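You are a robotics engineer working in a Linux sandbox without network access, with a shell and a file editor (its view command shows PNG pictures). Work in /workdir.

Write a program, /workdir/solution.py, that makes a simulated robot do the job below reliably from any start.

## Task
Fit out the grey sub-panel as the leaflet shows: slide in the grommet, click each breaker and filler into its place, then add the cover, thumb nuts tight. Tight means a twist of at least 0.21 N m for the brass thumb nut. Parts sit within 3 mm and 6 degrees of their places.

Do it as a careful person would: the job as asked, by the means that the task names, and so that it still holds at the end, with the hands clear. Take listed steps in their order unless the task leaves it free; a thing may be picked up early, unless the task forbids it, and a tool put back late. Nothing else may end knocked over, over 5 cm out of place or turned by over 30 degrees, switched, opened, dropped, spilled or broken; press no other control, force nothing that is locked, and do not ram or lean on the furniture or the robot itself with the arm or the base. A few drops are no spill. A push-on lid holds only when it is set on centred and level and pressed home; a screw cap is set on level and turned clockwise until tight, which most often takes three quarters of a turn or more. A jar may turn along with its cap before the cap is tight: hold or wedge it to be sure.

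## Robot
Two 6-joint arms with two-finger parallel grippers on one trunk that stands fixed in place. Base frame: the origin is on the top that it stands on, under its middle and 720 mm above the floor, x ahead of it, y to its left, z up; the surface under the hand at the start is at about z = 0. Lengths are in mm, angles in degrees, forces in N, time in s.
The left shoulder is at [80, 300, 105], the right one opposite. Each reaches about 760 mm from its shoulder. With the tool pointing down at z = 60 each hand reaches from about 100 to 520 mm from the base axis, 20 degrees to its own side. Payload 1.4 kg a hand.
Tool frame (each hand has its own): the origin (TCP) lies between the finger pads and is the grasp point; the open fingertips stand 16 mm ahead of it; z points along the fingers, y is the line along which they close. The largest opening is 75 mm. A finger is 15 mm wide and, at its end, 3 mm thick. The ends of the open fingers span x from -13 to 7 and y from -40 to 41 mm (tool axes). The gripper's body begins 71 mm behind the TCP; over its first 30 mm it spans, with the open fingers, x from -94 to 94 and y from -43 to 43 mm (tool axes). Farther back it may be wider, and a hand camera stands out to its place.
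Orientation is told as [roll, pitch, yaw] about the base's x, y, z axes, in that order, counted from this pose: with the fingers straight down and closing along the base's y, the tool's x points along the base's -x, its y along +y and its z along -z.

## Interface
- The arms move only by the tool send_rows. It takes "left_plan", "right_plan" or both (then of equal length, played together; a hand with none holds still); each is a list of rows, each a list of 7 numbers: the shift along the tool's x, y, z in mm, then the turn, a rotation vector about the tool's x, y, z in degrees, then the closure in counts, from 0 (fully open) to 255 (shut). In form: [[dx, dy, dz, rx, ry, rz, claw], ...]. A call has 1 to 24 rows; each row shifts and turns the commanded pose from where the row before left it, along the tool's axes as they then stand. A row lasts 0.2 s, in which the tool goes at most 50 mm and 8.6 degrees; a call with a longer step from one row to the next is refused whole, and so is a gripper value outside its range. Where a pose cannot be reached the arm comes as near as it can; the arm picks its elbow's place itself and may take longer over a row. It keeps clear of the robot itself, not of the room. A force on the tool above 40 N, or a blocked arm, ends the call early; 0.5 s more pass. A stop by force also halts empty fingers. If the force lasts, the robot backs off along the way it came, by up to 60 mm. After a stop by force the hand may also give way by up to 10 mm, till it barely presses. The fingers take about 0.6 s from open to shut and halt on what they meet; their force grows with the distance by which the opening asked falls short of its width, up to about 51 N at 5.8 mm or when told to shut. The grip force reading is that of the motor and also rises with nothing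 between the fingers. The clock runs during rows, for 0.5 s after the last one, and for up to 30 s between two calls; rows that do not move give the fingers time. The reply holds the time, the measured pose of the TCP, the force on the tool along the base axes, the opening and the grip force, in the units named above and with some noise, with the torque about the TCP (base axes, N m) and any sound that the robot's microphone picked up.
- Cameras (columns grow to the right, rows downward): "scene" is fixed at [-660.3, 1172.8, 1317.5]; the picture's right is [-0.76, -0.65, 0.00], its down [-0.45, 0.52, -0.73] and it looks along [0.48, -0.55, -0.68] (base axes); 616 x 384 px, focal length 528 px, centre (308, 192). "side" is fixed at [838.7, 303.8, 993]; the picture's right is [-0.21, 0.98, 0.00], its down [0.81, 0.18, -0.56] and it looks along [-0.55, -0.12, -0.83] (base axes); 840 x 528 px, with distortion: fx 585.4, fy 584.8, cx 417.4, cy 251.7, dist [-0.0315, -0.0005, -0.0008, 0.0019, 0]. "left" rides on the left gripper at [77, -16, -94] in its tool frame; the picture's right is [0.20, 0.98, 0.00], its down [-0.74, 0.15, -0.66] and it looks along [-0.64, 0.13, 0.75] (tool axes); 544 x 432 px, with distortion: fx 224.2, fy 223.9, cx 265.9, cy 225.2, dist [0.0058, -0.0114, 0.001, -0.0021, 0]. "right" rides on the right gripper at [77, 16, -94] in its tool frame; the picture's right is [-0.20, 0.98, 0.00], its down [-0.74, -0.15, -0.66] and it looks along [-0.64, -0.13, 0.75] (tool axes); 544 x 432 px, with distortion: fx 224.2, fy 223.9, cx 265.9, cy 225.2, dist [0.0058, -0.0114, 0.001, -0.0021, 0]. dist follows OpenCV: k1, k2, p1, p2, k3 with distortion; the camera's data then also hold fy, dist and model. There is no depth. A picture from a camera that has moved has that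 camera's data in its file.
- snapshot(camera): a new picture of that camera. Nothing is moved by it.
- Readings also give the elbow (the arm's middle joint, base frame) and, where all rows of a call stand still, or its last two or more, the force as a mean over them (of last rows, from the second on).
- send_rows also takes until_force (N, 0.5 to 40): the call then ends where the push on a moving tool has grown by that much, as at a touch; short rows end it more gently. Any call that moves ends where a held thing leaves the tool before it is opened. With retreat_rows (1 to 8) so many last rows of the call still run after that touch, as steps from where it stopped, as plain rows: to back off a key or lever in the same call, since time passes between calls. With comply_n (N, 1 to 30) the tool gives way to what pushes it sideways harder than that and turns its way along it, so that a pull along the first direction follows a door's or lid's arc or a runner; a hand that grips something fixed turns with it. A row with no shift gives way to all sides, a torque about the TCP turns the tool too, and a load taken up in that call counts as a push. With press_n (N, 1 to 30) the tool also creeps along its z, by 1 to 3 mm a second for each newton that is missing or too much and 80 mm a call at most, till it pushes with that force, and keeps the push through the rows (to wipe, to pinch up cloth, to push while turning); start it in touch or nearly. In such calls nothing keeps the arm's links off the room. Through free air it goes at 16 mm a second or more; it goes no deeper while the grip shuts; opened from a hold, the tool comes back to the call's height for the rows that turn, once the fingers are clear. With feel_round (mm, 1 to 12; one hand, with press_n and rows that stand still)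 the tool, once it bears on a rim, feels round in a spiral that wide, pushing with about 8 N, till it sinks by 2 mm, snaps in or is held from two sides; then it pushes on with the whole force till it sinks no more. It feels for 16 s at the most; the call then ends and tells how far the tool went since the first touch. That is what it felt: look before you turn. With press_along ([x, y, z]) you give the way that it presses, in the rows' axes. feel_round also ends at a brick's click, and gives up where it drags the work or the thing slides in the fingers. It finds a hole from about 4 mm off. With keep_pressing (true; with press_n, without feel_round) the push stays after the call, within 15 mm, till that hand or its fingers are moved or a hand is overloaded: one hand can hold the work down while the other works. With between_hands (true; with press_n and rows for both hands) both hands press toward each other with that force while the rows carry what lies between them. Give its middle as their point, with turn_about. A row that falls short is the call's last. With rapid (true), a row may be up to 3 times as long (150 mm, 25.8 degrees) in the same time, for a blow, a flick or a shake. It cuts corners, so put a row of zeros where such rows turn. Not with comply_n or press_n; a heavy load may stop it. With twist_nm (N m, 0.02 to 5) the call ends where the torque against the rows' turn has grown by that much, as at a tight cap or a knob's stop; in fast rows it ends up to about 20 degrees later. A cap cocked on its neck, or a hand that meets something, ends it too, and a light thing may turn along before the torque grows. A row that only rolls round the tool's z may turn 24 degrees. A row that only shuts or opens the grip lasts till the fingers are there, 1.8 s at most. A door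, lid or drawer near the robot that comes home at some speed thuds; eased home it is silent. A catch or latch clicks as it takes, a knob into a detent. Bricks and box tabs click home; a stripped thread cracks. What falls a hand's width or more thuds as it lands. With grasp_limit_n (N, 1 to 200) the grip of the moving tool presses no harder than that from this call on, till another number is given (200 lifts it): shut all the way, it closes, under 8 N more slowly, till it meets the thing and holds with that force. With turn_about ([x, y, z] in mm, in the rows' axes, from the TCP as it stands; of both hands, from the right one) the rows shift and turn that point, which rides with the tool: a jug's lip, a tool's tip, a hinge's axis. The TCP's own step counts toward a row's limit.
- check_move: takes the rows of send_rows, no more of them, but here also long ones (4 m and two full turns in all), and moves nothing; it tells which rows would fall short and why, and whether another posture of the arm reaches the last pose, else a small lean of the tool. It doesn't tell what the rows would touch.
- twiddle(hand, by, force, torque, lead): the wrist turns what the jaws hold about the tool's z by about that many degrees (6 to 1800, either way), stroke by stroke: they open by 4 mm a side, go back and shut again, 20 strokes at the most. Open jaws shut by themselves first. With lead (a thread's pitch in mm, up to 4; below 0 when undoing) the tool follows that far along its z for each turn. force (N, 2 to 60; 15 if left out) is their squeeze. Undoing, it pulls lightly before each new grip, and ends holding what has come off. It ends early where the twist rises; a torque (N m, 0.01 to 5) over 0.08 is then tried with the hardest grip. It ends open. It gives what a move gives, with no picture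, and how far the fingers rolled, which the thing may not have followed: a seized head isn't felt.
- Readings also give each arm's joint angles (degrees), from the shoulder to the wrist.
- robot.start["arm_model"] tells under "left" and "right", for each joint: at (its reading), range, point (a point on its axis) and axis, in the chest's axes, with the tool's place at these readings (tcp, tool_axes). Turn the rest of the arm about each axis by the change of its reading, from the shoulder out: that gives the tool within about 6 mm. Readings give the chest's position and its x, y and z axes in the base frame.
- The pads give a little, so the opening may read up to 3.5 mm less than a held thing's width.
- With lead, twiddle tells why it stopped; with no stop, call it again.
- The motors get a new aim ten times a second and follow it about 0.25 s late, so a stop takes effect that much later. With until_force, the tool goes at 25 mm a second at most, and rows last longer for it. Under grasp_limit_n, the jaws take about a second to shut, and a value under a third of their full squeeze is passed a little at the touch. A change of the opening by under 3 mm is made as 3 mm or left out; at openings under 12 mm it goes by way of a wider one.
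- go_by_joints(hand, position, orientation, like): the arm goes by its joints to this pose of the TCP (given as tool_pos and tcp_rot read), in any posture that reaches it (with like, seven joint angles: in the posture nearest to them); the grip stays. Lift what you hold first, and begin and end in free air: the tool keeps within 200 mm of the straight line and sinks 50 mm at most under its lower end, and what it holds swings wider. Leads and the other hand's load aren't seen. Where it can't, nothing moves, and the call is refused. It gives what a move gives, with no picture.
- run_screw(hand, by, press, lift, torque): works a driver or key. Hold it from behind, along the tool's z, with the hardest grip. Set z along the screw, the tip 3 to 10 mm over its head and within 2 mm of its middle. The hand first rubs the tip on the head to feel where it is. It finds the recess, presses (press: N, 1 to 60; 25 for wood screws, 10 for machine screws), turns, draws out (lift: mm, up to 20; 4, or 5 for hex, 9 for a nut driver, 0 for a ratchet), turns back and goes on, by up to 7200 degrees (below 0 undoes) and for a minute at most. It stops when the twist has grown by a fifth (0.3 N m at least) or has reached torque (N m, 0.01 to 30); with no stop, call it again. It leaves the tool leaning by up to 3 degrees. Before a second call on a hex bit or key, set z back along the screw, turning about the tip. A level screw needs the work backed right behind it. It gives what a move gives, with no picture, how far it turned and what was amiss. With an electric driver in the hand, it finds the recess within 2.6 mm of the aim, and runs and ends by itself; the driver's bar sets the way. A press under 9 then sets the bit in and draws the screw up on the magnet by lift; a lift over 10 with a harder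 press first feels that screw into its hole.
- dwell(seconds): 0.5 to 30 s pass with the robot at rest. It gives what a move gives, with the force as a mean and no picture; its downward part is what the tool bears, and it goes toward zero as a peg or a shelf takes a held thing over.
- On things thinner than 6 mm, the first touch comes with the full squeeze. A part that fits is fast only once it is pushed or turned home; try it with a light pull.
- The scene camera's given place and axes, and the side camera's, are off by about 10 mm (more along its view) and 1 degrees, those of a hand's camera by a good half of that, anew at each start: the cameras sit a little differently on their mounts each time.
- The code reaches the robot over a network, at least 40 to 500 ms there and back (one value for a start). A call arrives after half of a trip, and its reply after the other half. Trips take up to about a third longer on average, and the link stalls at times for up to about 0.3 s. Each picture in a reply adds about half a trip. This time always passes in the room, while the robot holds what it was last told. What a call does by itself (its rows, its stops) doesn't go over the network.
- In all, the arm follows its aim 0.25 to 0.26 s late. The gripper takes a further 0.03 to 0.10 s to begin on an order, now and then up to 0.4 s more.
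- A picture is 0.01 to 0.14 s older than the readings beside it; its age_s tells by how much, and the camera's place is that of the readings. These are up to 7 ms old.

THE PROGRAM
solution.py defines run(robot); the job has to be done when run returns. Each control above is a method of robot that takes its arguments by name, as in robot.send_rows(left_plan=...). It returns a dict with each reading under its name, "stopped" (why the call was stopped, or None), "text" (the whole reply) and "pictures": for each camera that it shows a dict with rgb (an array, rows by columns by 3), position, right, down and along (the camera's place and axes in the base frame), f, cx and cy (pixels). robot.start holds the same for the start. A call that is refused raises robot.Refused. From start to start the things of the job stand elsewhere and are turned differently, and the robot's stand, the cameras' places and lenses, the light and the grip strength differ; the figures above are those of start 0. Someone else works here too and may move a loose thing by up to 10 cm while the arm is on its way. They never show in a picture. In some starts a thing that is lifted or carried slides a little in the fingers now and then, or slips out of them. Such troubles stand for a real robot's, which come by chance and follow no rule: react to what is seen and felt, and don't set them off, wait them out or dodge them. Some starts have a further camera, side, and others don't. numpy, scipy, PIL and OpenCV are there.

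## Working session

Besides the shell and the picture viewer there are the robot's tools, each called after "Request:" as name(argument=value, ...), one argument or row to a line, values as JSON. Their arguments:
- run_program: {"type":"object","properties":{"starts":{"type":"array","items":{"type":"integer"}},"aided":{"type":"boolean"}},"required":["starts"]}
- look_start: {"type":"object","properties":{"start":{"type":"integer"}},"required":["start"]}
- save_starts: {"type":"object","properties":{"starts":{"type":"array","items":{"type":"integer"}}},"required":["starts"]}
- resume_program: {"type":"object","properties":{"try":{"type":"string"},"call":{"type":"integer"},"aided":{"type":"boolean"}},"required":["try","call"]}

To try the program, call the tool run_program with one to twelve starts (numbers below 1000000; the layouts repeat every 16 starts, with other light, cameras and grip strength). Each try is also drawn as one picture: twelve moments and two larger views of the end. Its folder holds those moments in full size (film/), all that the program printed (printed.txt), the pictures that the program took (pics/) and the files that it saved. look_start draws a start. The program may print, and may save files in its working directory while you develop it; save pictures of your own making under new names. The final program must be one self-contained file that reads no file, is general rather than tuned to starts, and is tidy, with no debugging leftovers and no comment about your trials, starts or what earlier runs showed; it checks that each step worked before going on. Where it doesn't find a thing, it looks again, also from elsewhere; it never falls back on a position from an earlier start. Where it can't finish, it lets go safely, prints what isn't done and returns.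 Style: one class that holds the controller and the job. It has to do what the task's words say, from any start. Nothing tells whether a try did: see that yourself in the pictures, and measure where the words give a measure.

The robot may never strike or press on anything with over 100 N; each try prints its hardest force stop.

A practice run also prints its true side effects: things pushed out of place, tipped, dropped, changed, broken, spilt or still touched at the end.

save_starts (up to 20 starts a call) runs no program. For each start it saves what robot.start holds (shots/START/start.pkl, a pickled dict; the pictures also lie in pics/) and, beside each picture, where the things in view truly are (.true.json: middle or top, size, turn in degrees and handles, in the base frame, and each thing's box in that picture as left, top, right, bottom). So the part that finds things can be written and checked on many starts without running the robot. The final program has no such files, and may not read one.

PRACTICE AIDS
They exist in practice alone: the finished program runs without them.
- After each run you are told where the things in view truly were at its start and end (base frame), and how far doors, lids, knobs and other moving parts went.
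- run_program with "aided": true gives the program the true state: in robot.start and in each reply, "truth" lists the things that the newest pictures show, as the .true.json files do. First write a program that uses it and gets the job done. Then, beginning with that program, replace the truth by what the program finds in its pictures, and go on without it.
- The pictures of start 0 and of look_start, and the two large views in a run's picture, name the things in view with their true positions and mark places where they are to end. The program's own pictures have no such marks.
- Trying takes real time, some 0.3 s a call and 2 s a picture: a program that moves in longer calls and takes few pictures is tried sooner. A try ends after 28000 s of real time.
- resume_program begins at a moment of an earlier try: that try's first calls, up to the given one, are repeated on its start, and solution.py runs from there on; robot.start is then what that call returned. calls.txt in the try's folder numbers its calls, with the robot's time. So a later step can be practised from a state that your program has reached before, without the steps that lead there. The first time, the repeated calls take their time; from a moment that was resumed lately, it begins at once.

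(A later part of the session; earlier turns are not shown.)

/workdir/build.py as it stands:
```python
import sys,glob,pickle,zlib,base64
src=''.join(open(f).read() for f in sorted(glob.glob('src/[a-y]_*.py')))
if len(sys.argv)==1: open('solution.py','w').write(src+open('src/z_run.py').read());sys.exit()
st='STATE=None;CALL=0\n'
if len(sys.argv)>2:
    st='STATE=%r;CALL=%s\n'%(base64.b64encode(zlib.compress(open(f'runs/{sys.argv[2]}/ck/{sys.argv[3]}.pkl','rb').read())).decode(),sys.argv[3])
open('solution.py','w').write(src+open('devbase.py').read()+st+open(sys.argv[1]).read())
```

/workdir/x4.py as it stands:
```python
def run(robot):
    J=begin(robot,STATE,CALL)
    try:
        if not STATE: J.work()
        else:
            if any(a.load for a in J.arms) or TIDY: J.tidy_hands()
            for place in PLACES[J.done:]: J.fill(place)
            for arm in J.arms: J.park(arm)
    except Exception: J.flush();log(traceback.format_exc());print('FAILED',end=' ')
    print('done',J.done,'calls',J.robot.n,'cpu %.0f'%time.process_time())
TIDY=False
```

```bash
cd /workdir; python3 build.py x4.py; cat src/h_survey.py src/i_handle.py src/j_job.py
```

```text
    # Finding the things.

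    def glance(self, arm):
        return self.view_of(arm, self.robot.snapshot(camera=arm.name)["pictures"][arm.name])

    def look(self, arm):
        """Take a picture and bring all that shows in it up to date."""
        view = self.glance(arm)
        view.panel_found = arm.panel_looks >= 2 and self.track(view, self.panel)
        if not view.panel_found and view.panel_found is not None and not arm.load:
            view.panel_found = self.seek_panel(view)
        arm.panel_looks += bool(view.panel_found)
        if arm.panel_looks >= 3:
            self.review(view)
        return view

    def review(self, view):
        """Measure the known things, drop those that are gone, and enter new ones."""
        for thing in sorted(self.things, key=lambda thing: norm(thing.pose[:3, 3] - view.camera[:3, 3])):
            if thing is not self.panel and self.track(view, thing) is False:
                thing.misses += 1
                if thing.misses > min(thing.sightings, 3) or self.colours_of(view, thing, thing.pose)[0] < 0.4:
                    self.forget(thing)
        if self.missing():
            self.discover(view)

    def lookouts(self, arm):
        """Clear postures from which the camera looks at the table."""
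        postures = self.random.uniform((-120, -25, -62, -32, -40, -104), (120, 60, 40, -11, 40, 104), (9000, 6))
        height = self.links(arm, postures)[:, 6, Z, 3]
        postures = postures[(height > 125) & (height < 230)]
        return postures[self.clearance(arm, postures, OPEN_WIDTH, self.obstacles(arm)) > self.berth(arm) + 3]

    def in_sight(self, arm, joints, points, farthest, steepest):
        """Which of the points the camera has in view at each of the readings, near enough and from high enough."""
        cameras = self.links(arm, joints)[:, 6] @ self.mount(arm)
        local = carry(inverse(cameras), points)
        clear = cv2.erode(hand_mask(arm.lens, arm.side, OPEN_WIDTH, self.mount(arm)), np.ones((25, 25)))
        shows = (sample(clear, project(arm.lens, local)) > 0.5) & (local[..., Z] > 50)
        return shows & (norm(local) < farthest) & (cameras[:, None, Z, 3] - points[:, Z] > steepest * norm(local))

    def visit(self, arm, posture):
        """Look from a posture, if there is a way to it."""
        try:
            self.travel(arm, posture, OPEN_WIDTH, blind=True)
        except RuntimeError:
            return None
        return self.look(arm)

    def find_panel(self):
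        """Search the strip ahead of the robot with both cameras."""
        for arm in self.arms:
            self.look(arm)
        x, y = grid(np.arange(200, 401, 50.0), np.arange(-500, 501, 50.0))
        cells, wanted = np.c_[x, y, 0 * x + 15], np.ones(len(x))
        for arm in [arm for arm in self.arms for _ in range(3)] * 4:
            if self.panel:
                return
            postures = self.lookouts(arm)
            postures = postures[np.abs(postures[:, 0] + 25 * arm.side) < 45]
            seen = self.in_sight(arm, postures, cells, 430, 0.55)
            best = (seen @ wanted / (1 + np.abs(postures - arm.joints).max(1) / 100)).argmax()
            wanted[seen[best]] *= 0.3
            self.visit(arm, postures[best])
        if not self.panel:
            raise RuntimeError("the panel is not found")

    def calibrate(self, arm):
        """Learn an arm's errors by looking at the panel from very different postures."""
        self.engage(arm)
        x, y = grid(np.linspace(-100, 100, 5), np.linspace(-120, 120, 5))
        visited = [arm.joints]
        while arm.panel_looks < 7 and len(visited) < 16:
            postures = self.lookouts(arm)
            share = self.in_sight(arm, postures, carry(self.panel.pose, np.c_[x, y, 0 * x + 20]), 470, 0.5).mean(1)
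            postures = postures[share >= (0.7 if arm.panel_looks > 2 else 0.85) * share.max()]
            visited.append(postures[norm((postures[:, None] - visited) * (2, 2, 2, 3, 2, 0.7)).min(1).argmax()])
            self.visit(arm, visited[-1])
        if arm.panel_looks < 3:
            raise RuntimeError(f"the {arm.name} camera does not find the panel")

    def seek(self, near, looks):
        """Look round, first near a point, until nothing is missing."""
        x, y = grid(np.arange(-20, 601, 40.0), np.arange(-600, 661, 40.0) + self.panel.pose[Y, 3])
        cells = np.c_[x, y, 0 * x + 15]
        wanted = np.ones(len(cells)) if near is None else 0.01 + np.exp(-(norm(cells[:, :2] - near[:2]) / 130) ** 2)
        for _ in range(looks):
            missing = self.missing()
            if not missing:
                return
            unsure = [thing for thing in self.things if thing.kind in missing and (thing.misses or thing.sightings < 2)]
            spots = np.concatenate([cells] + [carry(thing.pose, thing.shape.landmarks) for thing in unsure])
            weights = np.r_[wanted, np.full(len(spots) - len(cells), wanted.sum() / 100)]
            choices = []
            for arm in self.arms:
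                postures = self.lookouts(arm)
                seen = self.in_sight(arm, postures, spots, SIGHT, 0.55)
                moves = np.abs(postures - arm.joints).max(1)
                merits = seen @ weights * (moves > 15) / (200 + moves + 100 * (arm is not self.working))
                choices.append((merits.max(), arm, postures[merits.argmax()], seen[merits.argmax(), :len(cells)]))
            _, arm, posture, seen = max(choices, key=lambda choice: choice[0])
            self.engage(arm)
            view = self.visit(arm, posture)
            wanted[seen] *= 0.7
            if view:
                eye = view.camera[:3, 3]
                wanted[seen] *= np.where(cast(eye, cells[seen] - eye, gather(self.scenery(view)))[0] > 1, 0.3, 1)

    # Taking and leaving things.

    def check_load(self, arm):
        """Raise if what the hand held is gone."""
        if arm.load and arm.width < arm.load.width - 7:
            kind, self.lost_at, arm.load = arm.load.kind, self.tool(arm)[:3, 3], None
            raise RuntimeError(f"the {kind} has slipped out of the fingers")

    def measure_load(self, view):
        """Measure how the held thing lies in the fingers. It is trusted to lie as it did unless it has clearly slid."""
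        arm, thing = view.arm, view.arm.load
        tool = self.tool(arm)
        lever = np.eye(6)
        lever[:3, 3:] = np.radians(np.cross(np.eye(3), thing.grip[:3, 3])).T
        lever = np.kron(np.eye(2), tool[:3, :3]) @ lever
        firm, loose = (lever @ np.diag(np.square((slide, 0.4, slide, 0.4, swing, 0.4))) @ lever.T
                       for slide, swing in ((0.15, 0.1), (5, 8)))
        fit, edges = self.fit(view, thing, thing.pose, thing.pose, firm, 3), seen_edges(view, thing, thing.pose, [])
        if not fit:
            return False
        for start in (thing.pose, rough_align(view, edges, thing.pose, loose, (5, 3.5, 2.5, 2), self.random)):
            slid = self.fit(view, thing, start, thing.pose, loose)
            if slid and slid.share > fit.share + 0.12:
                fit = slid
        if fit.share > 0.45:
            thing.pose, thing.grip = fit.pose, inverse(tool) @ fit.pose
        return fit.share > 0.45

    def take(self, move):
        """Grip a thing, after a last look at it, and lift it."""
        arm, thing, hold = move.arm, move.thing, move.hold
        thing.failures.append(move.choice)
        self.lost_at = thing.pose[:3, 3]
        self.engage(arm)
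        self.travel(arm, self.eased(arm, thing.pose @ hold.tool @ shift(z=-BACK_OFF))[0], hold.opening)
        self.look(arm)
        if thing.misses or not any(other is thing for other in self.things):
            raise RuntimeError(f"the {thing.kind} is not where it was")
        self.glide(arm, thing.pose @ hold.tool @ shift(z=-BACK_OFF + 8))
        if self.glide(arm, thing.pose @ hold.tool @ shift(z=-3), until_force=20)["stopped"]:
            self.doubt(thing)
            raise RuntimeError(f"the fingers have met something at the {thing.kind}")
        self.track(self.glance(arm), thing)
        if self.settle(arm, thing.pose @ hold.tool, 1.2, 3) > 5:
            raise RuntimeError(f"the fingers do not get to the {thing.kind}")
        self.set_fingers(arm, 0)
        if not -5 < arm.width - hold.width < 2.5:
            self.doubt(thing)
            self.set_fingers(arm, hold.opening)
            raise RuntimeError(f"the fingers do not hold the {thing.kind} as they should")
        thing.width, thing.grip = arm.width, centred(inverse(self.tool(arm)) @ thing.pose, inverse(hold.tool))
        self.forget(thing)
        arm.load = thing
        self.glide(arm, shift(z=LIFT) @ self.tool(arm))

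    def doubt(self, thing):
        """A thing may have been moved: it has to be found anew."""
        thing.sightings, thing.misses, self.lost_at = 1, 1, thing.pose[:3, 3]

    def tool_for(self, arm, pose):
        """The tool's pose that brings its load to this one."""
        return pose @ inverse(arm.load.grip)

    def bring(self, arm, pose, lift):
        """Carry the load to a place above a pose, and look how it lies in the fingers there."""
        above = self.eased(arm, shift(z=lift) @ self.tool_for(arm, pose))[0]
        if np.isnan(above).any():
            raise RuntimeError(f"the {arm.name} arm cannot reach")
        self.travel(arm, above)
        self.measure_load(self.look(arm))

    def check_room(self, arm, pose):
        """Raise if the load has slid so that the hand can't leave it at this pose."""
        joints = self.joints_for(arm, self.tool_for(arm, pose)[None])
        if self.slack(arm, joints)[0] < -1 or self.clearance(arm, joints, arm.width + 6, self.obstacles(None))[0] < -2:
            raise RuntimeError(f"the {arm.load.kind} lies badly in the fingers")

    def press(self, arm, force, count, steps=0):
        """Push straight down for some rows, which shift and turn by the steps along the base's axes."""
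        axes = self.tool(arm)[:3, :3]
        rows = (np.zeros((count, 6)) + steps) @ np.kron(np.eye(2), axes)
        return self.send(arm, rows, press_n=force, press_along=[*map(float, -axes[Z])])

    def let_go(self, arm, opening):
        """Open the fingers and draw them back."""
        arm.load = None
        self.set_fingers(arm, opening)
        self.glide(arm, self.tool(arm) @ shift(z=-BACK_OFF))

    def set_down(self, move):
        """Leave the load on the table, and find it there again."""
        arm, kind = move.arm, move.arm.load.kind
        self.bring(arm, move.pose, LIFT)
        self.check_room(arm, shift(z=3) @ move.pose)
        if self.glide(arm, shift(z=8) @ self.tool_for(arm, move.pose), until_force=15)["stopped"]:
            self.look(arm)
            raise RuntimeError(f"the {kind} has met something on its way down")
        self.settle(arm, shift(z=4) @ self.tool_for(arm, move.pose), 2, 2)
        self.press(arm, 3, 4)
        x, y, _, _, _, yaw = twist_between(move.pose, arm.load.pose)
        thing = self.add(arm, kind, nudge(move.pose, (x, y, 0, 0, 0, yaw)), (3, 3, 3))
        thing.sightings, thing.votes, self.lost_at = 2, arm.load.votes, thing.pose[:3, 3]
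        self.let_go(arm, move.hold.opening)
        self.look(arm)

    def shove(self, move):
        """Push a thing along the table with the shut fingertips."""
        arm, thing, before = move.arm, move.thing, move.thing.pose[:3, 3]
        self.engage(arm)
        self.set_fingers(arm, 0)
        self.travel(arm, self.joints_for(arm, move.start @ shift(z=-BACK_OFF)))
        self.look(arm)
        if thing.misses:
            raise RuntimeError(f"the {thing.kind} is not where it was")
        correction = shift(*thing.pose[:3, 3] - before)
        self.glide(arm, correction @ move.start @ shift(z=-BACK_OFF + 8))
        if not self.glide(arm, correction @ move.start @ shift(z=-3), until_force=15)["stopped"]:
            self.settle(arm, correction @ move.start, 2, 2)
            self.glide(arm, correction @ move.end, until_force=15)
            thing.pose = shift(*(self.tool(arm) - move.end)[:2, 3]) @ move.pose
        self.doubt(thing)
        self.glide(arm, self.tool(arm) @ shift(z=-BACK_OFF))

    def withdraw(self, arm):
        """Get a hand out of a tight spot: back along its fingers if it is empty and can, else straight up."""
        load = carry(arm.load.grip, arm.load.shape.hull) if arm.load else None
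        for _ in range(3):
            ways = np.array([self.tool(arm) @ shift(z=-25)] * (not arm.load) + [shift(z=25) @ self.tool(arm)])
            ways = ways[np.isfinite(self.eased(arm, ways)[0]).all(1)]
            room = self.clearance(arm, arm.joints[None], arm.width, self.things + [CLUTTER] * (not arm.load), load)[0]
            if room < 10 and len(ways):
                self.glide(arm, ways[0], until_force=25)

    # The job.

    def goals(self, place):
        """The two poses in which a part fits its place."""
        return self.panel.pose @ place.pose @ turn(Z, np.array([0, 180]))

    def goal(self, place, thing):
        """The pose in its place that is nearest to the thing's."""
        poses = self.goals(place)
        if thing.kind == "nut":
            return nudge(poses[0], (0, 0, 0, 0, 0, twist_between(poses[0], thing.pose)[5]))
        return max(poses, key=lambda pose: pose[:3, X] @ thing.pose[:3, X])

    def height(self, arm, place):
        """How far the load is above its place."""
        return (arm.load.pose - self.goal(place, arm.load))[Z, 3]

    def rub(self, arm):
        """Rub the load round on its place, lightly; the soft arm makes little of the circle that it is sent."""
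        circle = 6 * turn(Z, np.arange(0, 361, 30))[:, :3, X]
        steps = np.diff(circle, axis=0, prepend=0, append=0)
        self.press(arm, 3, len(steps), np.pad(steps, ((0, 0), (0, 3))))

    def push_home(self, arm, place):
        """Press the load into its place, and ease off. True if it is home: a breaker by its click, the rest by their height."""
        if place.kind in POLES:
            for force, count in ((12, 5), (30, 8), (30, 14)):
                if not self.clicked:
                    upright = twist_between(arm.load.pose, self.goal(place, arm.load)) * (0, 0, 0, 1, 1, 0)
                    self.press(arm, force, count, upright / count)
            for _ in range(2):
                if not self.clicked and self.height(arm, place) < place.entered:
                    self.glide(arm, shift(z=-8) @ self.tool(arm), 0.1, until_force=8)
        elif place.kind != "nut" and self.height(arm, place) < place.entered:
            self.press(arm, 10, 5)
        low = self.height(arm, place) < place.home
        self.press(arm, 2, 5)
        return self.clicked if place.kind in POLES else low

    def enter(self, arm, place, goal):
        """Bring the load over its place and let it down, each time at the likeliest spot not yet tried, till it is home."""
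        aside = shift(*self.panel.pose[:3, Y] * place.aside)
        self.bring(arm, aside @ goal, place.lift)
        self.clicked = False
        spots = np.transpose(grid(np.arange(-4, 4.1, 0.5), np.arange(-4, 4.1, 0.5)))
        odds, drift = np.exp(-(norm(spots) / 2.5) ** 2), np.zeros(2)
        for _ in range(5 if place.kind in POLES else 12):
            self.check_room(arm, self.goal(place, arm.load))
            self.glide(arm, aside @ shift(z=place.level + 4) @ self.tool_for(arm, self.goal(place, arm.load)), until_force=15)
            self.measure_load(self.look(arm))
            aim, goal = spots[odds.argmax()] - drift, self.goal(place, arm.load)
            self.settle(arm, shift(*aim, place.level) @ self.tool_for(arm, goal), 1.0, 6)
            self.press(arm, 4, 3 + int(place.level / 3.5))
            landed = twist_between(goal, arm.load.pose)[:2]
            if self.height(arm, place) > place.entered:
                self.rub(arm)
            if self.push_home(arm, place):
                return
            odds *= 1 - 0.9 * np.exp(-(norm(spots - landed) / 1.3) ** 2)
            drift = (drift + np.clip(landed - aim, -1.5, 1.5)) / 2
            self.glide(arm, shift(z=place.level + 8 - self.height(arm, place)) @ self.tool(arm), until_force=25)
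            self.measure_load(self.glance(arm))
        raise RuntimeError(f"the {place.kind} does not go in")

    def stroke(self, arm, place, height):
        """Readings that turn the hand clockwise on a nut at this height, as far as the wrist allows."""
        tools = self.goals(place)[0] @ shift(z=height) @ turn(Z, np.arange(0, 360, 7.5)) @ GRASPS["nut"][0].tool
        joints = self.joints_for(arm, tools)
        joints = joints[self.slack(arm, joints) > 3]
        joints = joints[np.argsort(-joints[:, 5])]
        joints = joints[self.clearance(arm, joints, 42, self.obstacles(arm)) > 1]
        return max(np.split(joints, np.flatnonzero(np.diff(joints[:, 5]) < -12) + 1), key=len)

    def tighten(self, arm, friction):
        """Turn on in small steps for as long as the nut resists. True once it is tight."""
        most = 0
        for step in range(30):
            if self.slack(arm, arm.joints) < 3 or step > 8 and most < 0.1:
                break
            twist = self.send(arm, [(0, 0, 0, 0, 0, 3), np.zeros(6), np.zeros(6)])[arm.name + "_moment"][Z] - friction
            if min(twist, most + 0.12) > TIGHT:
                return True
            most = max(most, twist)
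        return False

    def screw_down(self, arm, place):
        """Run the nut that the hand holds down its stud, stroke by stroke, and tighten it."""
        height, arm.load, turned, frictions = self.height(arm, place), None, 0, [0.05]
        while turned < 2 * THREAD_TURN:
            way = self.stroke(arm, place, max(height - THREAD_PITCH * turned / 360, 0.5))
            if turned:
                self.set_fingers(arm, 42)
                self.follow(arm, list(way[way[:, 5] > arm.joints[5] + 2][::-1]), 1)
                self.settle(arm, self.links(arm, way[0])[6], 1.5, 2)
                self.set_fingers(arm, 0)
            if not 22 < arm.width < 30:
                raise RuntimeError("the nut is not on its stud")
            start, options = arm.joints[5], {"press_n": 3} if turned < 360 else {}
            reply = self.follow(arm, list(way[way[:, 5] < start - 2]), 1, twist_nm=0.2, **options)
            turned += max(start - arm.joints[5], 30)
            if not reply["stopped"]:
                frictions.append(reply[arm.name + "_moment"][Z])
            elif self.tighten(arm, max(np.median(frictions), 0)):
                return turned
        raise RuntimeError("the nut does not get tight")

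    def fit_in(self, move, place):
        """Put the load into its place; from then on it is a part of the panel."""
        arm, thing = move.arm, move.arm.load
        self.enter(arm, place, move.pose)
        pose = self.goal(place, thing)
        if place.kind == "nut":
            self.screw_down(arm, place)
        self.let_go(arm, move.hold.width + 10)
        self.check_place(self.glance(arm), thing, pose)
        self.panel.shape = shape(self.panel.shape.boxes + placed(inverse(self.panel.pose) @ pose, thing.shape.boxes))
        self.done += 1

    def check_place(self, view, thing, pose):
        pass

    def make_room(self, place, things):
        """No part can be brought to the place as things stand: move one of them, or what crowds it or the place."""
        holds, goals = [hold for hold in GRASPS[place.kind] if hold.fits], self.goals(place)
        costs = [self.station_costs(arm, things[0], goal, holds, place.lift, place.level) for arm in self.arms for goal in goals]
        centres = [thing.pose[:3, 3] for thing in things] if np.isfinite(costs).any() else [goals[0, :3, 3]]
        loose = [(norm(centres - thing.pose[:3, 3]).min() - thing.shape.radius, thing) for thing in self.things if thing.kind in GRASPS]
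        for distance, thing in sorted(loose, key=lambda pair: pair[0] * self.random.uniform(0.7, 1.3)):
            if distance < 130:
                move = not any(thing is other for other in things) and self.plan(thing, None, spare=True)
                if move:
                    self.take(move)
                    return self.set_down(move)
                move = self.plan_shove(thing)
                if move:
                    return self.shove(move)
        raise RuntimeError(f"no way is found to bring a {place.kind} to its place")

    def advance(self, place):
        """One move toward filling a place."""
        self.seek(self.lost_at, 10)
        if place.kind in self.missing():
            self.seek(None, 25)
        things = [thing for thing in self.things if thing.kind == place.kind and thing.sightings and not thing.misses]
        if not things:
            self.lost_at = None
            raise RuntimeError(f"no {place.kind} is found")
        moves = [move for thing in things if (move := self.plan(thing, place))]
        moves = moves or [move for thing in things if (move := self.plan(thing, place, spare=True))]
        if not moves:
            return self.make_room(place, things)
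        move = min(moves, key=lambda move: move.cost)
        self.take(move)
        return self.fit_in(move, place) if move.last else self.set_down(move)

    def tidy_hands(self):
        """After a trouble, get the working hand into free air and its load onto the table."""
        arm = self.working
        self.withdraw(arm)
        if arm.load:
            self.measure_load(self.glance(arm))
            self.set_down(self.plan_set_down(arm))

    def fill(self, place):
        """Work on a place till it is filled, getting over the troubles on the way."""
        done, trouble = self.done, None
        for _ in range(16):
            try:
                if trouble:
                    self.tidy_hands()
                trouble = None
                self.advance(place)
            except RuntimeError as error:
                trouble = error
            if self.done > done:
                return
        raise trouble or RuntimeError(f"the {place.kind} does not get to its place")

    def work(self):
        self.find_panel()
        for arm in self.arms:
            self.calibrate(arm)
        self.seek(None, 40)
        for place in PLACES:
            self.fill(place)
        for arm in self.arms:
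            self.park(arm)
```

Request:
run_program(
  starts=[0,2,4,7,9,11,12],
  aided=true,
)

```text
start 0: the program ran to its end; ended at 1800 s after 953 calls; force stops 1, the hardest at 41 N; side effects: none; picture: runs/025_start0/film.png
truly, at the start (base frame, mm): black cable grommet middle [161.0, 609.0, 17.0], turned 90.0 degrees; grey panel cover middle [289.0, 421.0, 13.0], turned 7.0 degrees; green double breaker middle [449.0, 169.0, 25.0], turned -121.0 degrees; yellow single breaker middle [396.0, -35.0, 12.0], turned 110.0 degrees; blue single breaker middle [514.0, -158.0, 12.0], turned 167.0 degrees; yellow single breaker middle [127.0, -11.0, 12.0], turned 150.0 degrees; white blank filler middle [133.0, -126.0, 12.0], turned 40.0 degrees; blue single breaker middle [400.0, -186.0, 12.0], turned 41.0 degrees; white blank filler middle [286.0, -271.0, 12.0], turned -174.0 degrees; yellow single breaker middle [276.0, -114.0, 12.0], turned 156.0 degrees; blue single breaker middle [115.0, 126.0, 12.0], turned 104.0 degrees; red double breaker middle [234.0, -368.0, 25.0], turned 114.0 degrees; brass thumb nut middle [536.0, 489.0, 9.0], turned -58.0 degrees; brass thumb nut middle [509.0, 405.0, 9.0], turned -110.0 degrees; leaflet middle [609.0, 141.0, 133.0], turned -91.0 degrees
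truly, at the end (base frame, mm): black cable grommet middle [188.0, 140.0, 39.0], turned -90.0 degrees; grey panel cover middle [294.0, 141.0, 69.0], turned -90.0 degrees; green double breaker middle [340.0, 191.0, 45.0], turned -90.0 degrees; yellow single breaker middle [250.0, 154.0, 45.0], turned -90.0 degrees; blue single breaker middle [339.0, 128.0, 46.0], turned -90.0 degrees; yellow single breaker middle [340.0, 102.0, 45.0], turned -90.0 degrees; white blank filler middle [340.0, 77.0, 41.0], turned -90.0 degrees; blue single breaker middle [250.0, 129.0, 45.0], turned -90.0 degrees; white blank filler middle [250.0, 179.0, 42.0], turned -90.0 degrees; yellow single breaker middle [339.0, 153.0, 45.0], turned -90.0 degrees; blue single breaker middle [250.0, 204.0, 45.0], turned -90.0 degrees; red double breaker middle [250.0, 89.0, 45.0], turned -90.0 degrees; brass thumb nut middle [295.0, 37.0, 68.0], turned -86.0 degrees; brass thumb nut middle [295.0, 243.0, 68.0], turned 31.0 degrees; handle dome middle [245.0, -805.0, 16.0], turned -90.0 degrees
347 the white is not where it was; done 14 calls 953 cpu 145

start 2: the program ran to its end; ended at 1744 s after 865 calls; force stops 0; side effects: none; picture: runs/025_start2/film.png
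truly, at the start (base frame, mm): black cable grommet middle [421.0, 754.0, 17.0], turned -121.0 degrees; grey panel cover middle [134.0, 620.0, 13.0], turned 146.0 degrees; green double breaker middle [229.0, 152.0, 25.0], turned 119.0 degrees; yellow single breaker middle [431.0, 102.0, 12.0], turned -65.0 degrees; blue single breaker middle [374.0, 201.0, 31.0], turned 91.0 degrees; yellow single breaker middle [76.0, -84.0, 12.0], turned -23.0 degrees; white blank filler middle [216.0, 56.0, 12.0], turned -43.0 degrees; blue single breaker middle [341.0, 83.0, 12.0], turned 80.0 degrees; white blank filler middle [212.0, -45.0, 12.0], turned -93.0 degrees; yellow single breaker middle [297.0, -57.0, 12.0], turned -154.0 degrees; blue single breaker middle [419.0, -21.0, 12.0], turned 111.0 degrees; red double breaker middle [-3.0, 150.0, 25.0], turned 131.0 degrees; brass thumb nut middle [333.0, 799.0, 9.0], turned -54.0 degrees; brass thumb nut middle [259.0, 855.0, 9.0], turned 177.0 degrees; leaflet middle [604.0, 241.0, 133.0], turned -89.0 degrees; handle dome middle [330.0, -605.0, 16.0], turned -90.0 degrees
truly, at the end (base frame, mm): black cable grommet middle [188.0, 340.0, 39.0], turned -90.0 degrees; grey panel cover middle [295.0, 341.0, 69.0], turned 90.0 degrees; green double breaker middle [340.0, 391.0, 45.0], turned -90.0 degrees; yellow single breaker middle [340.0, 302.0, 45.0], turned -90.0 degrees; blue single breaker middle [339.0, 328.0, 45.0], turned 90.0 degrees; yellow single breaker middle [250.0, 354.0, 45.0], turned -90.0 degrees; white blank filler middle [340.0, 276.0, 42.0], turned -90.0 degrees; blue single breaker middle [250.0, 404.0, 45.0], turned -90.0 degrees; white blank filler middle [250.0, 379.0, 41.0], turned 90.0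 degrees; yellow single breaker middle [340.0, 354.0, 45.0], turned -90.0 degrees; blue single breaker middle [250.0, 328.0, 45.0], turned 90.0 degrees; red double breaker middle [250.0, 290.0, 45.0], turned -90.0 degrees; brass thumb nut middle [295.0, 237.0, 68.0], turned -27.0 degrees; brass thumb nut middle [295.0, 443.0, 68.0], turned -118.0 degrees; handle dome middle [245.0, -605.0, 16.0], turned -90.0 degrees; handle dome middle [330.0, -605.0, 16.0], turned -90.0 degrees
366 the blue is not where it was; done 14 calls 865 cpu 136

start 4: the program did not end by itself; ended at 2079 s after 1123 calls; force stops 2, the hardest at 43 N; side effects: sp cover is still touched; picture: runs/025_start4/film.png
truly, at the start (base frame, mm): black cable grommet middle [354.0, 372.0, 17.0], turned 34.0 degrees; grey panel cover middle [293.0, 220.0, 13.0], turned -3.0 degrees; green double breaker middle [210.0, -388.0, 25.0], turned -124.0 degrees; yellow single breaker middle [414.0, -462.0, 12.0], turned -137.0 degrees; blue single breaker middle [307.0, -393.0, 12.0], turned 59.0 degrees; yellow single breaker middle [453.0, -179.0, 12.0], turned -66.0 degrees; white blank filler middle [436.0, -71.0, 12.0], turned -150.0 degrees; blue single breaker middle [159.0, -288.0, 12.0], turned -100.0 degrees; white blank filler middle [316.0, -519.0, 12.0], turned 14.0 degrees; yellow single breaker middle [115.0, -2.0, 12.0], turned 162.0 degrees; blue single breaker middle [328.0, -283.0, 12.0], turned -162.0 degrees; red double breaker middle [412.0, -297.0, 25.0], turned 5.0 degrees; brass thumb nut middle [459.0, 157.0, 9.0], turned -11.0 degrees; brass thumb nut middle [425.0, 397.0, 9.0], turned 140.0 degrees; leaflet middle [604.0, -85.0, 133.0],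 turned -90.0 degrees
truly, at the end (base frame, mm): black cable grommet middle [188.0, -60.0, 39.0], turned -90.0 degrees; grey panel cover middle [293.0, -59.0, 116.0], turned -90.0 degrees; green double breaker middle [340.0, -9.0, 45.0], turned -90.0 degrees; yellow single breaker middle [340.0, -98.0, 45.0], turned -91.0 degrees; blue single breaker middle [340.0, -73.0, 45.0], turned -91.0 degrees; yellow single breaker middle [248.0, -155.0, 35.0], turned -90.0 degrees; white blank filler middle [250.0, -21.0, 42.0], turned 89.0 degrees; blue single breaker middle [250.0, -73.0, 45.0], turned -90.0 degrees; white blank filler middle [340.0, -124.0, 42.0], turned -90.0 degrees; yellow single breaker middle [340.0, -47.0, 45.0], turned -90.0 degrees; blue single breaker middle [250.0, 6.0, 45.0], turned 90.0 degrees; red double breaker middle [250.0, -111.0, 45.0], turned -90.0 degrees; brass thumb nut middle [459.0, 157.0, 9.0], turned -11.0 degrees; brass thumb nut middle [425.0, 397.0, 9.0], turned 140.0 degrees; leaflet middle [604.0, -85.0, 133.0], turned -90.0 degrees
193 the grommet does not go in; 585 no clear way for the right arm; 1121 the cover does not go in;

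start 7: the program ran to its end; ended at 2274 s after 1153 calls; force stops 2, the hardest at 44 N; side effects: none; picture: runs/025_start7/film.png
truly, at the start (base frame, mm): black cable grommet middle [127.0, 450.0, 17.0], turned -139.0 degrees; grey panel cover middle [355.0, 440.0, 13.0], turned -5.0 degrees; green double breaker middle [432.0, -201.0, 25.0], turned 170.0 degrees; yellow single breaker middle [16.0, -118.0, 12.0], turned -34.0 degrees; blue single breaker middle [107.0, 118.0, 12.0], turned 25.0 degrees; yellow single breaker middle [108.0, -70.0, 12.0], turned 9.0 degrees; white blank filler middle [265.0, -84.0, 12.0], turned -1.0 degrees; blue single breaker middle [161.0, -313.0, 12.0], turned 2.0 degrees; white blank filler middle [398.0, -315.0, 12.0], turned 5.0 degrees; yellow single breaker middle [232.0, -188.0, 12.0], turned 28.0 degrees; blue single breaker middle [437.0, 104.0, 12.0], turned 98.0 degrees; red double breaker middle [437.0, -29.0, 25.0], turned -150.0 degrees; brass thumb nut middle [277.0, 636.0, 9.0], turned -167.0 degrees; brass thumb nut middle [341.0, 731.0, 9.0], turned -138.0 degrees; leaflet middle [609.0, 172.0, 133.0], turned -92.0 degrees
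truly, at the end (base frame, mm): black cable grommet middle [188.0, 140.0, 39.0], turned 90.0 degrees; grey panel cover middle [295.0, 140.0, 69.0], turned -90.0 degrees; green double breaker middle [340.0, 191.0, 45.0], turned -90.0 degrees; yellow single breaker middle [250.0, 154.0, 45.0], turned -90.0 degrees; blue single breaker middle [340.0, 128.0, 45.0], turned -90.0 degrees; yellow single breaker middle [340.0, 103.0, 45.0], turned -90.0 degrees; white blank filler middle [340.0, 77.0, 42.0], turned -90.0 degrees; blue single breaker middle [250.0, 128.0, 46.0], turned -90.0 degrees; white blank filler middle [250.0, 179.0, 41.0], turned -90.0 degrees; yellow single breaker middle [339.0, 153.0, 45.0], turned -90.0 degrees; blue single breaker middle [249.0, 204.0, 45.0], turned -90.0 degrees; red double breaker middle [250.0, 89.0, 45.0], turned -90.0 degrees; brass thumb nut middle [295.0, 243.0, 68.0], turned 55.0 degrees; brass thumb nut middle [295.0, 37.0, 68.0], turned -77.0 degrees; handle dome middle [245.0, -805.0, 16.0], turned -90.0 degrees
203 the grommet does not go in; 304 the fingers do not get to the green; 813 the blue is not where it was; done 14 calls 1153 cpu 164

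start 9: the program ran to its end; ended at 1782 s after 966 calls; force stops 0; side effects: sp yellow3 is still touched; picture: runs/025_start9/film.png
truly, at the start (base frame, mm): black cable grommet middle [62.0, 67.0, 17.0], turned 104.0 degrees; grey panel cover middle [293.0, 64.0, 13.0], turned -12.0 degrees; green double breaker middle [434.0, -438.0, 25.0], turned 66.0 degrees; yellow single breaker middle [388.0, -634.0, 12.0], turned -16.0 degrees; blue single breaker middle [365.0, -545.0, 12.0], turned 88.0 degrees; yellow single breaker middle [143.0, -279.0, 31.0], turned -175.0 degrees; white blank filler middle [535.0, -615.0, 12.0], turned -115.0 degrees; blue single breaker middle [100.0, -497.0, 12.0], turned -113.0 degrees; white blank filler middle [228.0, -558.0, 12.0], turned -101.0 degrees; yellow single breaker middle [67.0, -640.0, 12.0], turned -81.0 degrees; blue single breaker middle [341.0, -435.0, 12.0], turned -13.0 degrees; red double breaker middle [298.0, -652.0, 25.0], turned 62.0 degrees; brass thumb nut middle [239.0, 288.0, 9.0], turned 55.0 degrees; brass thumb nut middle [507.0, 9.0, 9.0], turned -165.0 degrees
truly, at the end (base frame, mm): black cable grommet middle [189.0, -260.0, 39.0], turned -90.0 degrees; grey panel cover middle [293.0, 64.0, 13.0], turned -12.0 degrees; green double breaker middle [340.0, -209.0, 45.0], turned -91.0 degrees; yellow single breaker middle [340.0, -250.0, 77.0], turned -90.0 degrees; blue single breaker middle [365.0, -545.0, 12.0], turned 88.0 degrees; yellow single breaker middle [142.0, -272.0, 31.0], turned -174.0 degrees; white blank filler middle [535.0, -615.0, 12.0], turned -115.0 degrees; blue single breaker middle [100.0, -497.0, 12.0], turned -113.0 degrees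; white blank filler middle [280.0, -512.0, 12.0], turned 82.0 degrees; yellow single breaker middle [303.0, -276.0, 34.0], turned 111.0 degrees; blue single breaker middle [341.0, -435.0, 12.0], turned -13.0 degrees; red double breaker middle [298.0, -652.0, 25.0], turned 62.0 degrees; brass thumb nut middle [239.0, 288.0, 9.0], turned 55.0 degrees; brass thumb nut middle [507.0, 9.0, 9.0], turned -165.0 degrees; leaflet middle [596.0, -338.0, 133.0], turned -90.0 degrees
208 the yellow has slipped out of the fingers; 480 the right hand has met something; 579 the right hand has met something; 766 the right hand has met something; 866 the right hand has met something; 966 the right hand has met something; FAILED done 2 calls 966 cpu 318

start 11: the program ran to its end; ended at 859 s after 525 calls; force stops 0; side effects: none; picture: runs/025_start11/film.png
truly, at the start (base frame, mm): black cable grommet middle [420.0, 264.0, 17.0], turned 162.0 degrees; grey panel cover middle [285.0, 58.0, 13.0], turned -157.0 degrees; green double breaker middle [473.0, -394.0, 25.0], turned -52.0 degrees; yellow single breaker middle [323.0, -769.0, 12.0], turned -14.0 degrees; blue single breaker middle [528.0, -559.0, 12.0], turned -4.0 degrees; yellow single breaker middle [446.0, -494.0, 12.0], turned 177.0 degrees; white blank filler middle [358.0, -671.0, 12.0], turned -141.0 degrees; blue single breaker middle [153.0, -460.0, 12.0], turned -152.0 degrees; white blank filler middle [303.0, -546.0, 12.0], turned -126.0 degrees; yellow single breaker middle [94.0, -589.0, 12.0], turned -154.0 degrees; blue single breaker middle [264.0, -681.0, 12.0], turned 93.0 degrees; red double breaker middle [392.0, -588.0, 31.0], turned -88.0 degrees; brass thumb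 nut middle [294.0, 277.0, 9.0], turned 64.0 degrees; brass thumb nut middle [147.0, 299.0, 9.0], turned -153.0 degrees
truly, at the end (base frame, mm): black cable grommet middle [188.0, -260.0, 39.0], turned 90.0 degrees; grey panel cover middle [285.0, 58.0, 13.0], turned -157.0 degrees; green double breaker middle [340.0, -209.0, 45.0], turned 90.0 degrees; yellow single breaker middle [323.0, -769.0, 12.0], turned -14.0 degrees; blue single breaker middle [528.0, -559.0, 12.0], turned -4.0 degrees; yellow single breaker middle [173.0, -487.0, 31.0], turned 171.0 degrees; white blank filler middle [358.0, -671.0, 12.0], turned -141.0 degrees; blue single breaker middle [340.0, -273.0, 45.0], turned 90.0 degrees; white blank filler middle [303.0, -546.0, 12.0], turned -126.0 degrees; yellow single breaker middle [340.0, -247.0, 45.0], turned 89.0 degrees; blue single breaker middle [266.0, -685.0, 12.0], turned 93.0 degrees; red double breaker middle [392.0, -588.0, 31.0], turned -88.0 degrees; brass thumb nut middle [294.0, 277.0, 9.0], turned 64.0 degrees; brass thumb nut middle [147.0, 299.0, 9.0], turned -153.0 degrees
209 the grommet does not go in; 328 the yellow is not where it was; 480 the yellow has slipped out of the fingers; 519 no clear way for the right arm; 522 no clear way for the right arm; 525 no clear way for the right arm; FAILED done 4 calls 525 cpu 84

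start 12: the program ran to its end; ended at 3555 s after 1675 calls; force stops 0; side effects: none; picture: runs/025_start12/film.png
truly, at the start (base frame, mm): black cable grommet middle [305.0, 291.0, 17.0], turned -27.0 degrees; grey panel cover middle [314.0, 120.0, 13.0], turned 6.0 degrees; green double breaker middle [508.0, -537.0, 25.0], turned -59.0 degrees; yellow single breaker middle [171.0, -493.0, 12.0], turned -23.0 degrees; blue single breaker middle [298.0, -481.0, 12.0], turned 175.0 degrees; yellow single breaker middle [128.0, -117.0, 12.0], turned 128.0 degrees; white blank filler middle [254.0, -376.0, 12.0], turned -81.0 degrees; blue single breaker middle [139.0, -623.0, 12.0], turned -24.0 degrees; white blank filler middle [296.0, -569.0, 12.0], turned -178.0 degrees; yellow single breaker middle [149.0, -210.0, 12.0], turned 81.0 degrees; blue single breaker middle [461.0, -303.0, 12.0], turned 20.0 degrees; red double breaker middle [421.0, -437.0, 25.0], turned -144.0 degrees; brass thumb nut middle [294.0, 376.0, 9.0], turned -40.0 degrees; brass thumb nut middle [487.0, 341.0, 9.0], turned -35.0 degrees; leaflet middle [619.0, -160.0, 133.0], turned -90.0 degrees
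truly, at the end (base frame, mm): black cable grommet middle [188.0, -161.0, 39.0], turned -90.0 degrees; grey panel cover middle [314.0, 120.0, 13.0], turned 6.0 degrees; green double breaker middle [339.0, -109.0, 45.0], turned 90.0 degrees; yellow single breaker middle [340.0, -198.0, 45.0], turned 89.0 degrees; blue single breaker middle [340.0, -173.0, 45.0], turned -90.0 degrees; yellow single breaker middle [340.0, -148.0, 45.0], turned 90.0 degrees; white blank filler middle [340.0, -224.0, 41.0], turned 90.0 degrees; blue single breaker middle [237.0, -57.0, 35.0], turned -79.0 degrees; white blank filler middle [250.0, -121.0, 42.0], turned -90.0 degrees; yellow single breaker middle [250.0, -147.0, 45.0], turned -91.0 degrees; blue single breaker middle [361.0, -433.0, 29.0], turned -115.0 degrees; red double breaker middle [426.0, -439.0, 25.0], turned -142.0 degrees; brass thumb nut middle [294.0, 376.0, 9.0], turned -40.0 degrees; brass thumb nut middle [487.0, 341.0, 9.0], turned -35.0 degrees; leaflet middle [619.0, -160.0, 133.0], turned -90.0 degrees
372 the yellow has slipped out of the fingers; 553 the yellow has slipped out of the fingers; 1072 the yellow has slipped out of the fingers; 1158 the yellow has slipped out of the fingers; 1622 the blue has slipped out of the fingers; 1675 the blue is not where it was; FAILED done 9 calls 1675 cpu 656
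```

```bash
cd /workdir; cat lg.py; for r in 12 9 11; do echo "== $r"; grep "ERR\|TAKE\|SHOVE" runs/025_start$r/log.txt | cut -c1-170; done
```

```text
import sys,re
run,a,b=sys.argv[1],int(sys.argv[2]),int(sys.argv[3]);n=0
for l in open(f'runs/{run}/log.txt'):
    m=re.match(r'\s*(#|CK )(\d+)',l)
    if m: n=int(m.group(2))
    if a<=n<=b:
        l=l.rstrip().replace('; the commanded pose is now the measured one','').replace("'until_force'",'uf').replace("'press_n'",'pn')
        if len(sys.argv)<5: l=re.sub(r' M\[[^\]]*\]','',l)
        l=re.sub(r' +',' ',l)
        print((" " if l.startswith((" miss"," ==")) else "\n")+l[:230],end="")
== 12
TAKE grommet70 left tilt 20 w 14 at [ 308.  285.    0.    0.    0. -119.] -> [137.  -8.   0.   0.   0. 139.] last False cost 18
TAKE grommet89 right tilt 10 w 14 at [137.  -8.   0.   0.   0. 139.] -> [ 183. -163.   22.    0.    0.  179.] last True cost 10
TAKE green86 right tilt 160 w 61 at [ 480. -520.   25.   90.    0.   30.] -> [ 439. -523.   25.   90.   -0.  -43.] last False cost 30
TAKE green90 right tilt 42 w 58 at [ 438. -522.   25.   90.    0.  -42.] -> [ 455. -596.    0.    0.    0.  131.] last False cost 22
TAKE green99 right tilt 0 w 58 at [ 455. -597.    0.    0.    0.  131.] -> [ 336. -115.   14.    0.    0.   -1.] last True cost 12
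TAKE yellow51 right tilt 75 w 58 at [ 132. -483.   12.   90.    0.   66.] -> [ 186. -485.   12.   90.    0.  -95.] last False cost 30
ERR the yellow has slipped out of the fingers
TAKE yellow34 right tilt 90 w 58 at [ 142. -144.   12.   90.    0. -143.] -> [ 475. -520.   12.   90.    0.  -52.] last False cost 35
TAKE yellow104 right tilt 45 w 58 at [ 476. -520.   12.   90.   -0.  -52.] -> [ 457. -587.    0.    0.    0.  130.] last False cost 22
ERR the yellow has slipped out of the fingers
TAKE yellow111 right tilt 120 w 58 at [ 523. -579.   12.   90.    0.   46.] -> [ 408. -534.   12.   90.    0.  -42.] last False cost 34
TAKE yellow114 right tilt 45 w 58 at [ 410. -535.   12.   90.   -0.  -42.] -> [ 469. -511.    0.    0.    0.  132.] last False cost 22
TAKE yellow115 right tilt 8 w 58 at [ 471. -511.    0.    0.    0.  132.] -> [ 335. -153.   14.    0.    0.  179.] last True cost 11
TAKE blue52 right tilt 90 w 58 at [ 317. -489.   12.   90.    0.  -96.] -> [ 415. -573.   12.   90.    0.  170.] last False cost 30
TAKE blue116 right tilt 45 w 58 at [ 414. -573.   12.   90.    0.  169.] -> [ 384. -613.    0.    0.    0.  128.] last False cost 20
TAKE blue117 right tilt 0 w 58 at [ 382. -614.    0.    0.    0.  127.] -> [ 335. -179.   14.    0.    0.  179.] last True cost 9
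SHOVE yellow64 left at [ 138. -242.   12.   90.   -0.  170.] -> [ 112. -135.   12.   90.   -0.  170.] room 2.2
TAKE yellow118 right tilt 45 w 58 at [ 192. -495.   12.   90.    0. -105.] -> [ 174. -467.    0.    0.    0.   91.] last False cost 18
ERR the yellow has slipped out of the fingers
TAKE yellow139 right tilt 0 w 58 at [ 147. -486.    0.    0.    0.  100.] -> [ 334. -204.   14.    0.    0.   -1.] last True cost 8
ERR the yellow has slipped out of the fingers
SHOVE yellow64 right at [ 138. -242.   12.   90.   -0.  170.] -> [ 112. -135.   12.   90.   -0.  170.] room 3.5
TAKE yellow143 right tilt 105 w 58 at [ 113. -140.   12.   90.    0. -146.] -> [ 332. -459.   12.   90.    0.  -44.] last False cost 31
TAKE yellow155 right tilt 0 w 58 at [ 146. -499.    0.    0.    0.  -72.] -> [ 334. -204.   14.    0.    0.  179.] last True cost 9
TAKE white54 right tilt 90 w 58 at [ 249. -407.   12.   90.    0. -172.] -> [ 191. -436.   12.   90.    0.  -83.] last False cost 30
TAKE white156 right tilt 45 w 58 at [ 193. -436.   12.   90.    0.  -83.] -> [ 234. -424.    0.    0.    0.  120.] last False cost 21
TAKE white157 right tilt 8 w 58 at [ 234. -425.    0.    0.    0.  121.] -> [ 334. -229.   14.    0.    0.   -1.] last True cost 12
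TAKE blue84 right tilt 180 w 61 at [  98. -612.   12.   90.    0.   65.] -> [ 110. -580.   12.   90.    0.  136.] last False cost 32
TAKE blue158 right tilt 45 w 58 at [ 109. -580.   12.   90.   -0.  137.] -> [ 155. -507.    0.    0.    0.  -36.] last False cost 22
TAKE blue159 right tilt 16 w 58 at [ 154. -509.    0.    0.    0.  -35.] -> [ 246. -101.   14.    0.    0.  179.] last True cost 11
TAKE white80 right tilt 180 w 54 at [ 257. -574.   12.   90.   -0.   91.] -> [ 266. -608.   12.   90.    0. -143.] last False cost 35
TAKE white160 right tilt 45 w 58 at [ 266. -609.   12.   90.    0. -143.] -> [ 124.  109.    0.    0.    0. -110.] last False cost 26
TAKE white161 left tilt 8 w 58 at [ 124.  110.    0.    0.    0. -111.] -> [ 246. -126.   14.    0.    0.  179.] last True cost 11
TAKE yellow151 right tilt 45 w 58 at [ 334. -458.   12.   90.   -0.  -44.] -> [ 302. -401.    0.    0.    0.  126.] last False cost 25
TAKE yellow162 right tilt 16 w 58 at [ 303. -403.    0.    0.    0.  126.] -> [ 245. -151.   14.    0.    0.  179.] last True cost 15
TAKE blue63 right tilt 105 w 58 at [ 424. -321.   12.   90.   -0.  109.] -> [ 314. -383.   12.   90.    0.  -34.] last False cost 30
TAKE blue163 right tilt 45 w 58 at [ 315. -384.   12.   90.    0.  -34.] -> [ 247. -418.    0.    0.    0.  130.] last False cost 20
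ERR the blue has slipped out of the fingers
SHOVE blue173 left at [ 233.  -64.    0.    0.    0. -177.] -> [ 123.  -62.    0.    0.    0. -177.] room 4.8
SHOVE blue174 left at [219. -69.   0.   0.   0.  12.] -> [109. -67.   0.   0.   0.  12.] room 4.2
SHOVE blue176 right at [ 235.  -63.    0.    0.    0. -170.] -> [ 125.  -61.    0.    0.    0. -170.] room 2.5
ERR the blue is not where it was
    s.flush();log('SHOVE %s%d %s at %s -> %s room %.1f'%(m.thing.kind,m.thing.number,m.arm.name,pose6(m.thing.pose),pose6(m.pose),m.room));return super().shove(m)
    if s.robot.errors>MAXERR: raise KeyError('too many')
== 9
TAKE grommet52 right tilt 0 w 44 at [55. 67.  0.  0.  0. 12.] -> [132. -68.   0.   0.   0.  99.] last False cost 20
TAKE grommet92 right tilt 0 w 14 at [132. -68.   0.   0.   0.  99.] -> [ 173. -264.   22.    0.    0.  178.] last True cost 9
TAKE green40 right tilt 160 w 61 at [ 401. -476.   25.   90.    0.  155.] -> [ 477. -105.   25.   90.    0. -141.] last False cost 28
TAKE green93 right tilt 48 w 58 at [ 478. -104.   25.   90.    0. -141.] -> [463. -77.   0.   0.   0. 179.] last False cost 19
TAKE green94 right tilt 8 w 58 at [465. -75.   0.   0.   0. 179.] -> [ 326. -217.   14.    0.    0.  178.] last True cost 9
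TAKE yellow22 right tilt 180 w 61 at [  36. -612.   12.   90.    0.    7.] -> [ 198. -646.   12.   90.    0.  -95.] last False cost 29
TAKE yellow95 right tilt 45 w 58 at [ 198. -647.   12.   90.    0.  -95.] -> [ 165. -666.    0.    0.    0.   87.] last False cost 19
TAKE yellow96 right tilt 0 w 58 at [ 167. -668.    0.    0.    0.   87.] -> [ 324. -255.   14.    0.    0.   -2.] last True cost 9
ERR the yellow has slipped out of the fingers
TAKE yellow77 right tilt 160 w 61 at [ 333. -634.   12.   90.    0.   72.] -> [ 364. -682.   12.   90.    0.  165.] last False cost 29
TAKE yellow115 right tilt 45 w 58 at [ 364. -683.   12.   90.   -0.  165.] -> [ 188. -662.    0.    0.    0.   96.] last False cost 20
TAKE yellow118 right tilt 0 w 58 at [ 189. -663.    0.    0.    0.   95.] -> [ 324. -255.   14.    0.    0.  178.] last True cost 9
ERR the right hand has met something
TAKE yellow121 right tilt 0 w 58 at [ 443. -103.    0.    0.    0.  -64.] -> [ 324. -255.   14.    0.    0.  178.] last True cost 9
ERR the right hand has met something
SHOVE yellow25 right at [ 126. -282.    0.    0.    0.  -87.] -> [ 129. -172.    0.    0.    0.  -87.] room 0.6
TAKE yellow176 right tilt 0 w 58 at [438. -91.   0.   0.   0. 167.] -> [ 324. -255.   14.    0.    0.   -1.] last True cost 8
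ERR the right hand has met something
TAKE yellow190 right tilt 0 w 58 at [ 436. -115.    0.    0.    0.  122.] -> [ 324. -255.   14.    0.    0.   -1.] last True cost 9
ERR the right hand has met something
TAKE yellow204 right tilt 0 w 58 at [ 411. -454.    0.    0.    0.   16.] -> [ 324. -255.   14.    0.    0.   -1.] last True cost 8
ERR the right hand has met something
    if s.robot.errors>MAXERR: raise KeyError('too many')
== 11
TAKE grommet28 left tilt 20 w 14 at [415. 263.   0.   0.   0.  71.] -> [357. -69.   0.   0.   0.  98.] last False cost 19
TAKE grommet45 right tilt 0 w 14 at [356. -70.   0.   0.   0.  98.] -> [ 182. -261.   22.    0.    0.  180.] last True cost 9
ERR the grommet does not go in
TAKE grommet46 right tilt 0 w 14 at [ 112. -135.    0.    0.    0.  -78.] -> [ 182. -261.   22.    0.    0.   -0.] last True cost 8
TAKE green22 right tilt 105 w 58 at [ 448. -371.   25.   90.    0.   38.] -> [ 114. -690.   25.   90.    0.  120.] last False cost 33
TAKE green47 right tilt 42 w 58 at [ 112. -692.   25.   90.    0.  120.] -> [ 153. -669.    0.    0.    0.  -49.] last False cost 20
TAKE green48 right tilt 0 w 58 at [ 151. -672.    0.    0.    0.  -49.] -> [ 333. -210.   14.    0.    0.   -0.] last True cost 8
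TAKE yellow44 right tilt 45 w 58 at [ 470. -497.   12.   90.    0.  -93.] -> [ 153. -663.    0.    0.    0.  108.] last False cost 21
ERR the yellow is not where it was
TAKE yellow40 right tilt 90 w 58 at [ 113. -576.   12.   90.   -0.  -65.] -> [  92. -625.   12.   90.    0.  141.] last False cost 28
TAKE yellow51 right tilt 45 w 58 at [  92. -625.   12.   90.    0.  140.] -> [ 143. -557.    0.    0.    0.  105.] last False cost 19
TAKE yellow52 right tilt 0 w 58 at [ 146. -557.    0.    0.    0.  105.] -> [ 334. -248.   14.    0.    0.   -0.] last True cost 8
TAKE blue39 right tilt 180 w 61 at [ 173. -446.   12.   90.   -0.  -62.] -> [ 253. -497.   12.   90.    0. -104.] last False cost 26
TAKE blue53 right tilt 45 w 58 at [ 253. -496.   12.   90.    0. -105.] -> [ 183. -468.    0.    0.    0.  102.] last False cost 18
TAKE blue54 right tilt 0 w 58 at [ 185. -469.    0.    0.    0.  102.] -> [ 334. -274.   14.    0.    0.   -0.] last True cost 8
TAKE yellow50 right tilt 180 w 61 at [ 451. -424.   12.   90.    0.  -92.] -> [ 428. -507.   12.   90.    0.  -95.] last False cost 27
TAKE yellow55 right tilt 45 w 58 at [ 428. -507.   12.   90.    0.  -96.] -> [ 220. -485.    0.    0.    0.  132.] last False cost 18
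ERR the yellow has slipped out of the fingers
TAKE yellow56 right tilt 90 w 58 at [ 426. -523.   12.   90.    0. -171.] -> [ 377. -519.   12.   90.    0.  161.] last False cost 27
TAKE yellow57 right tilt 45 w 58 at [ 377. -519.   12.   90.    0.  160.] -> [ 164. -485.    0.    0.    0.   81.] last False cost 19
TAKE yellow58 right tilt 0 w 58 at [ 167. -488.    0.    0.    0.   81.] -> [ 334. -299.   14.    0.    0.   -0.] last True cost 8
ERR no clear way for the right arm
TAKE yellow58 right tilt 8 w 58 at [ 167. -488.    0.    0.    0.   81.] -> [ 334. -299.   14.    0.    0.   -0.] last True cost 10
ERR no clear way for the right arm
TAKE yellow58 right tilt 8 w 58 at [ 167. -488.    0.    0.    0.   81.] -> [ 334. -299.   14.    0.    0.   -0.] last True cost 11
ERR no clear way for the right arm
    s.flush();log('TAKE %s%d %s tilt %d w %d at %s -> %s last %s cost %.0f'%(m.thing.kind,m.thing.number,m.arm.name,m.hold.tilt,m.hold.width,pose6(m.thing.pose),pose6(m.p
    if s.robot.errors>MAXERR: raise KeyError('too many')
```

View /workdir/runs/025_start12/film.png

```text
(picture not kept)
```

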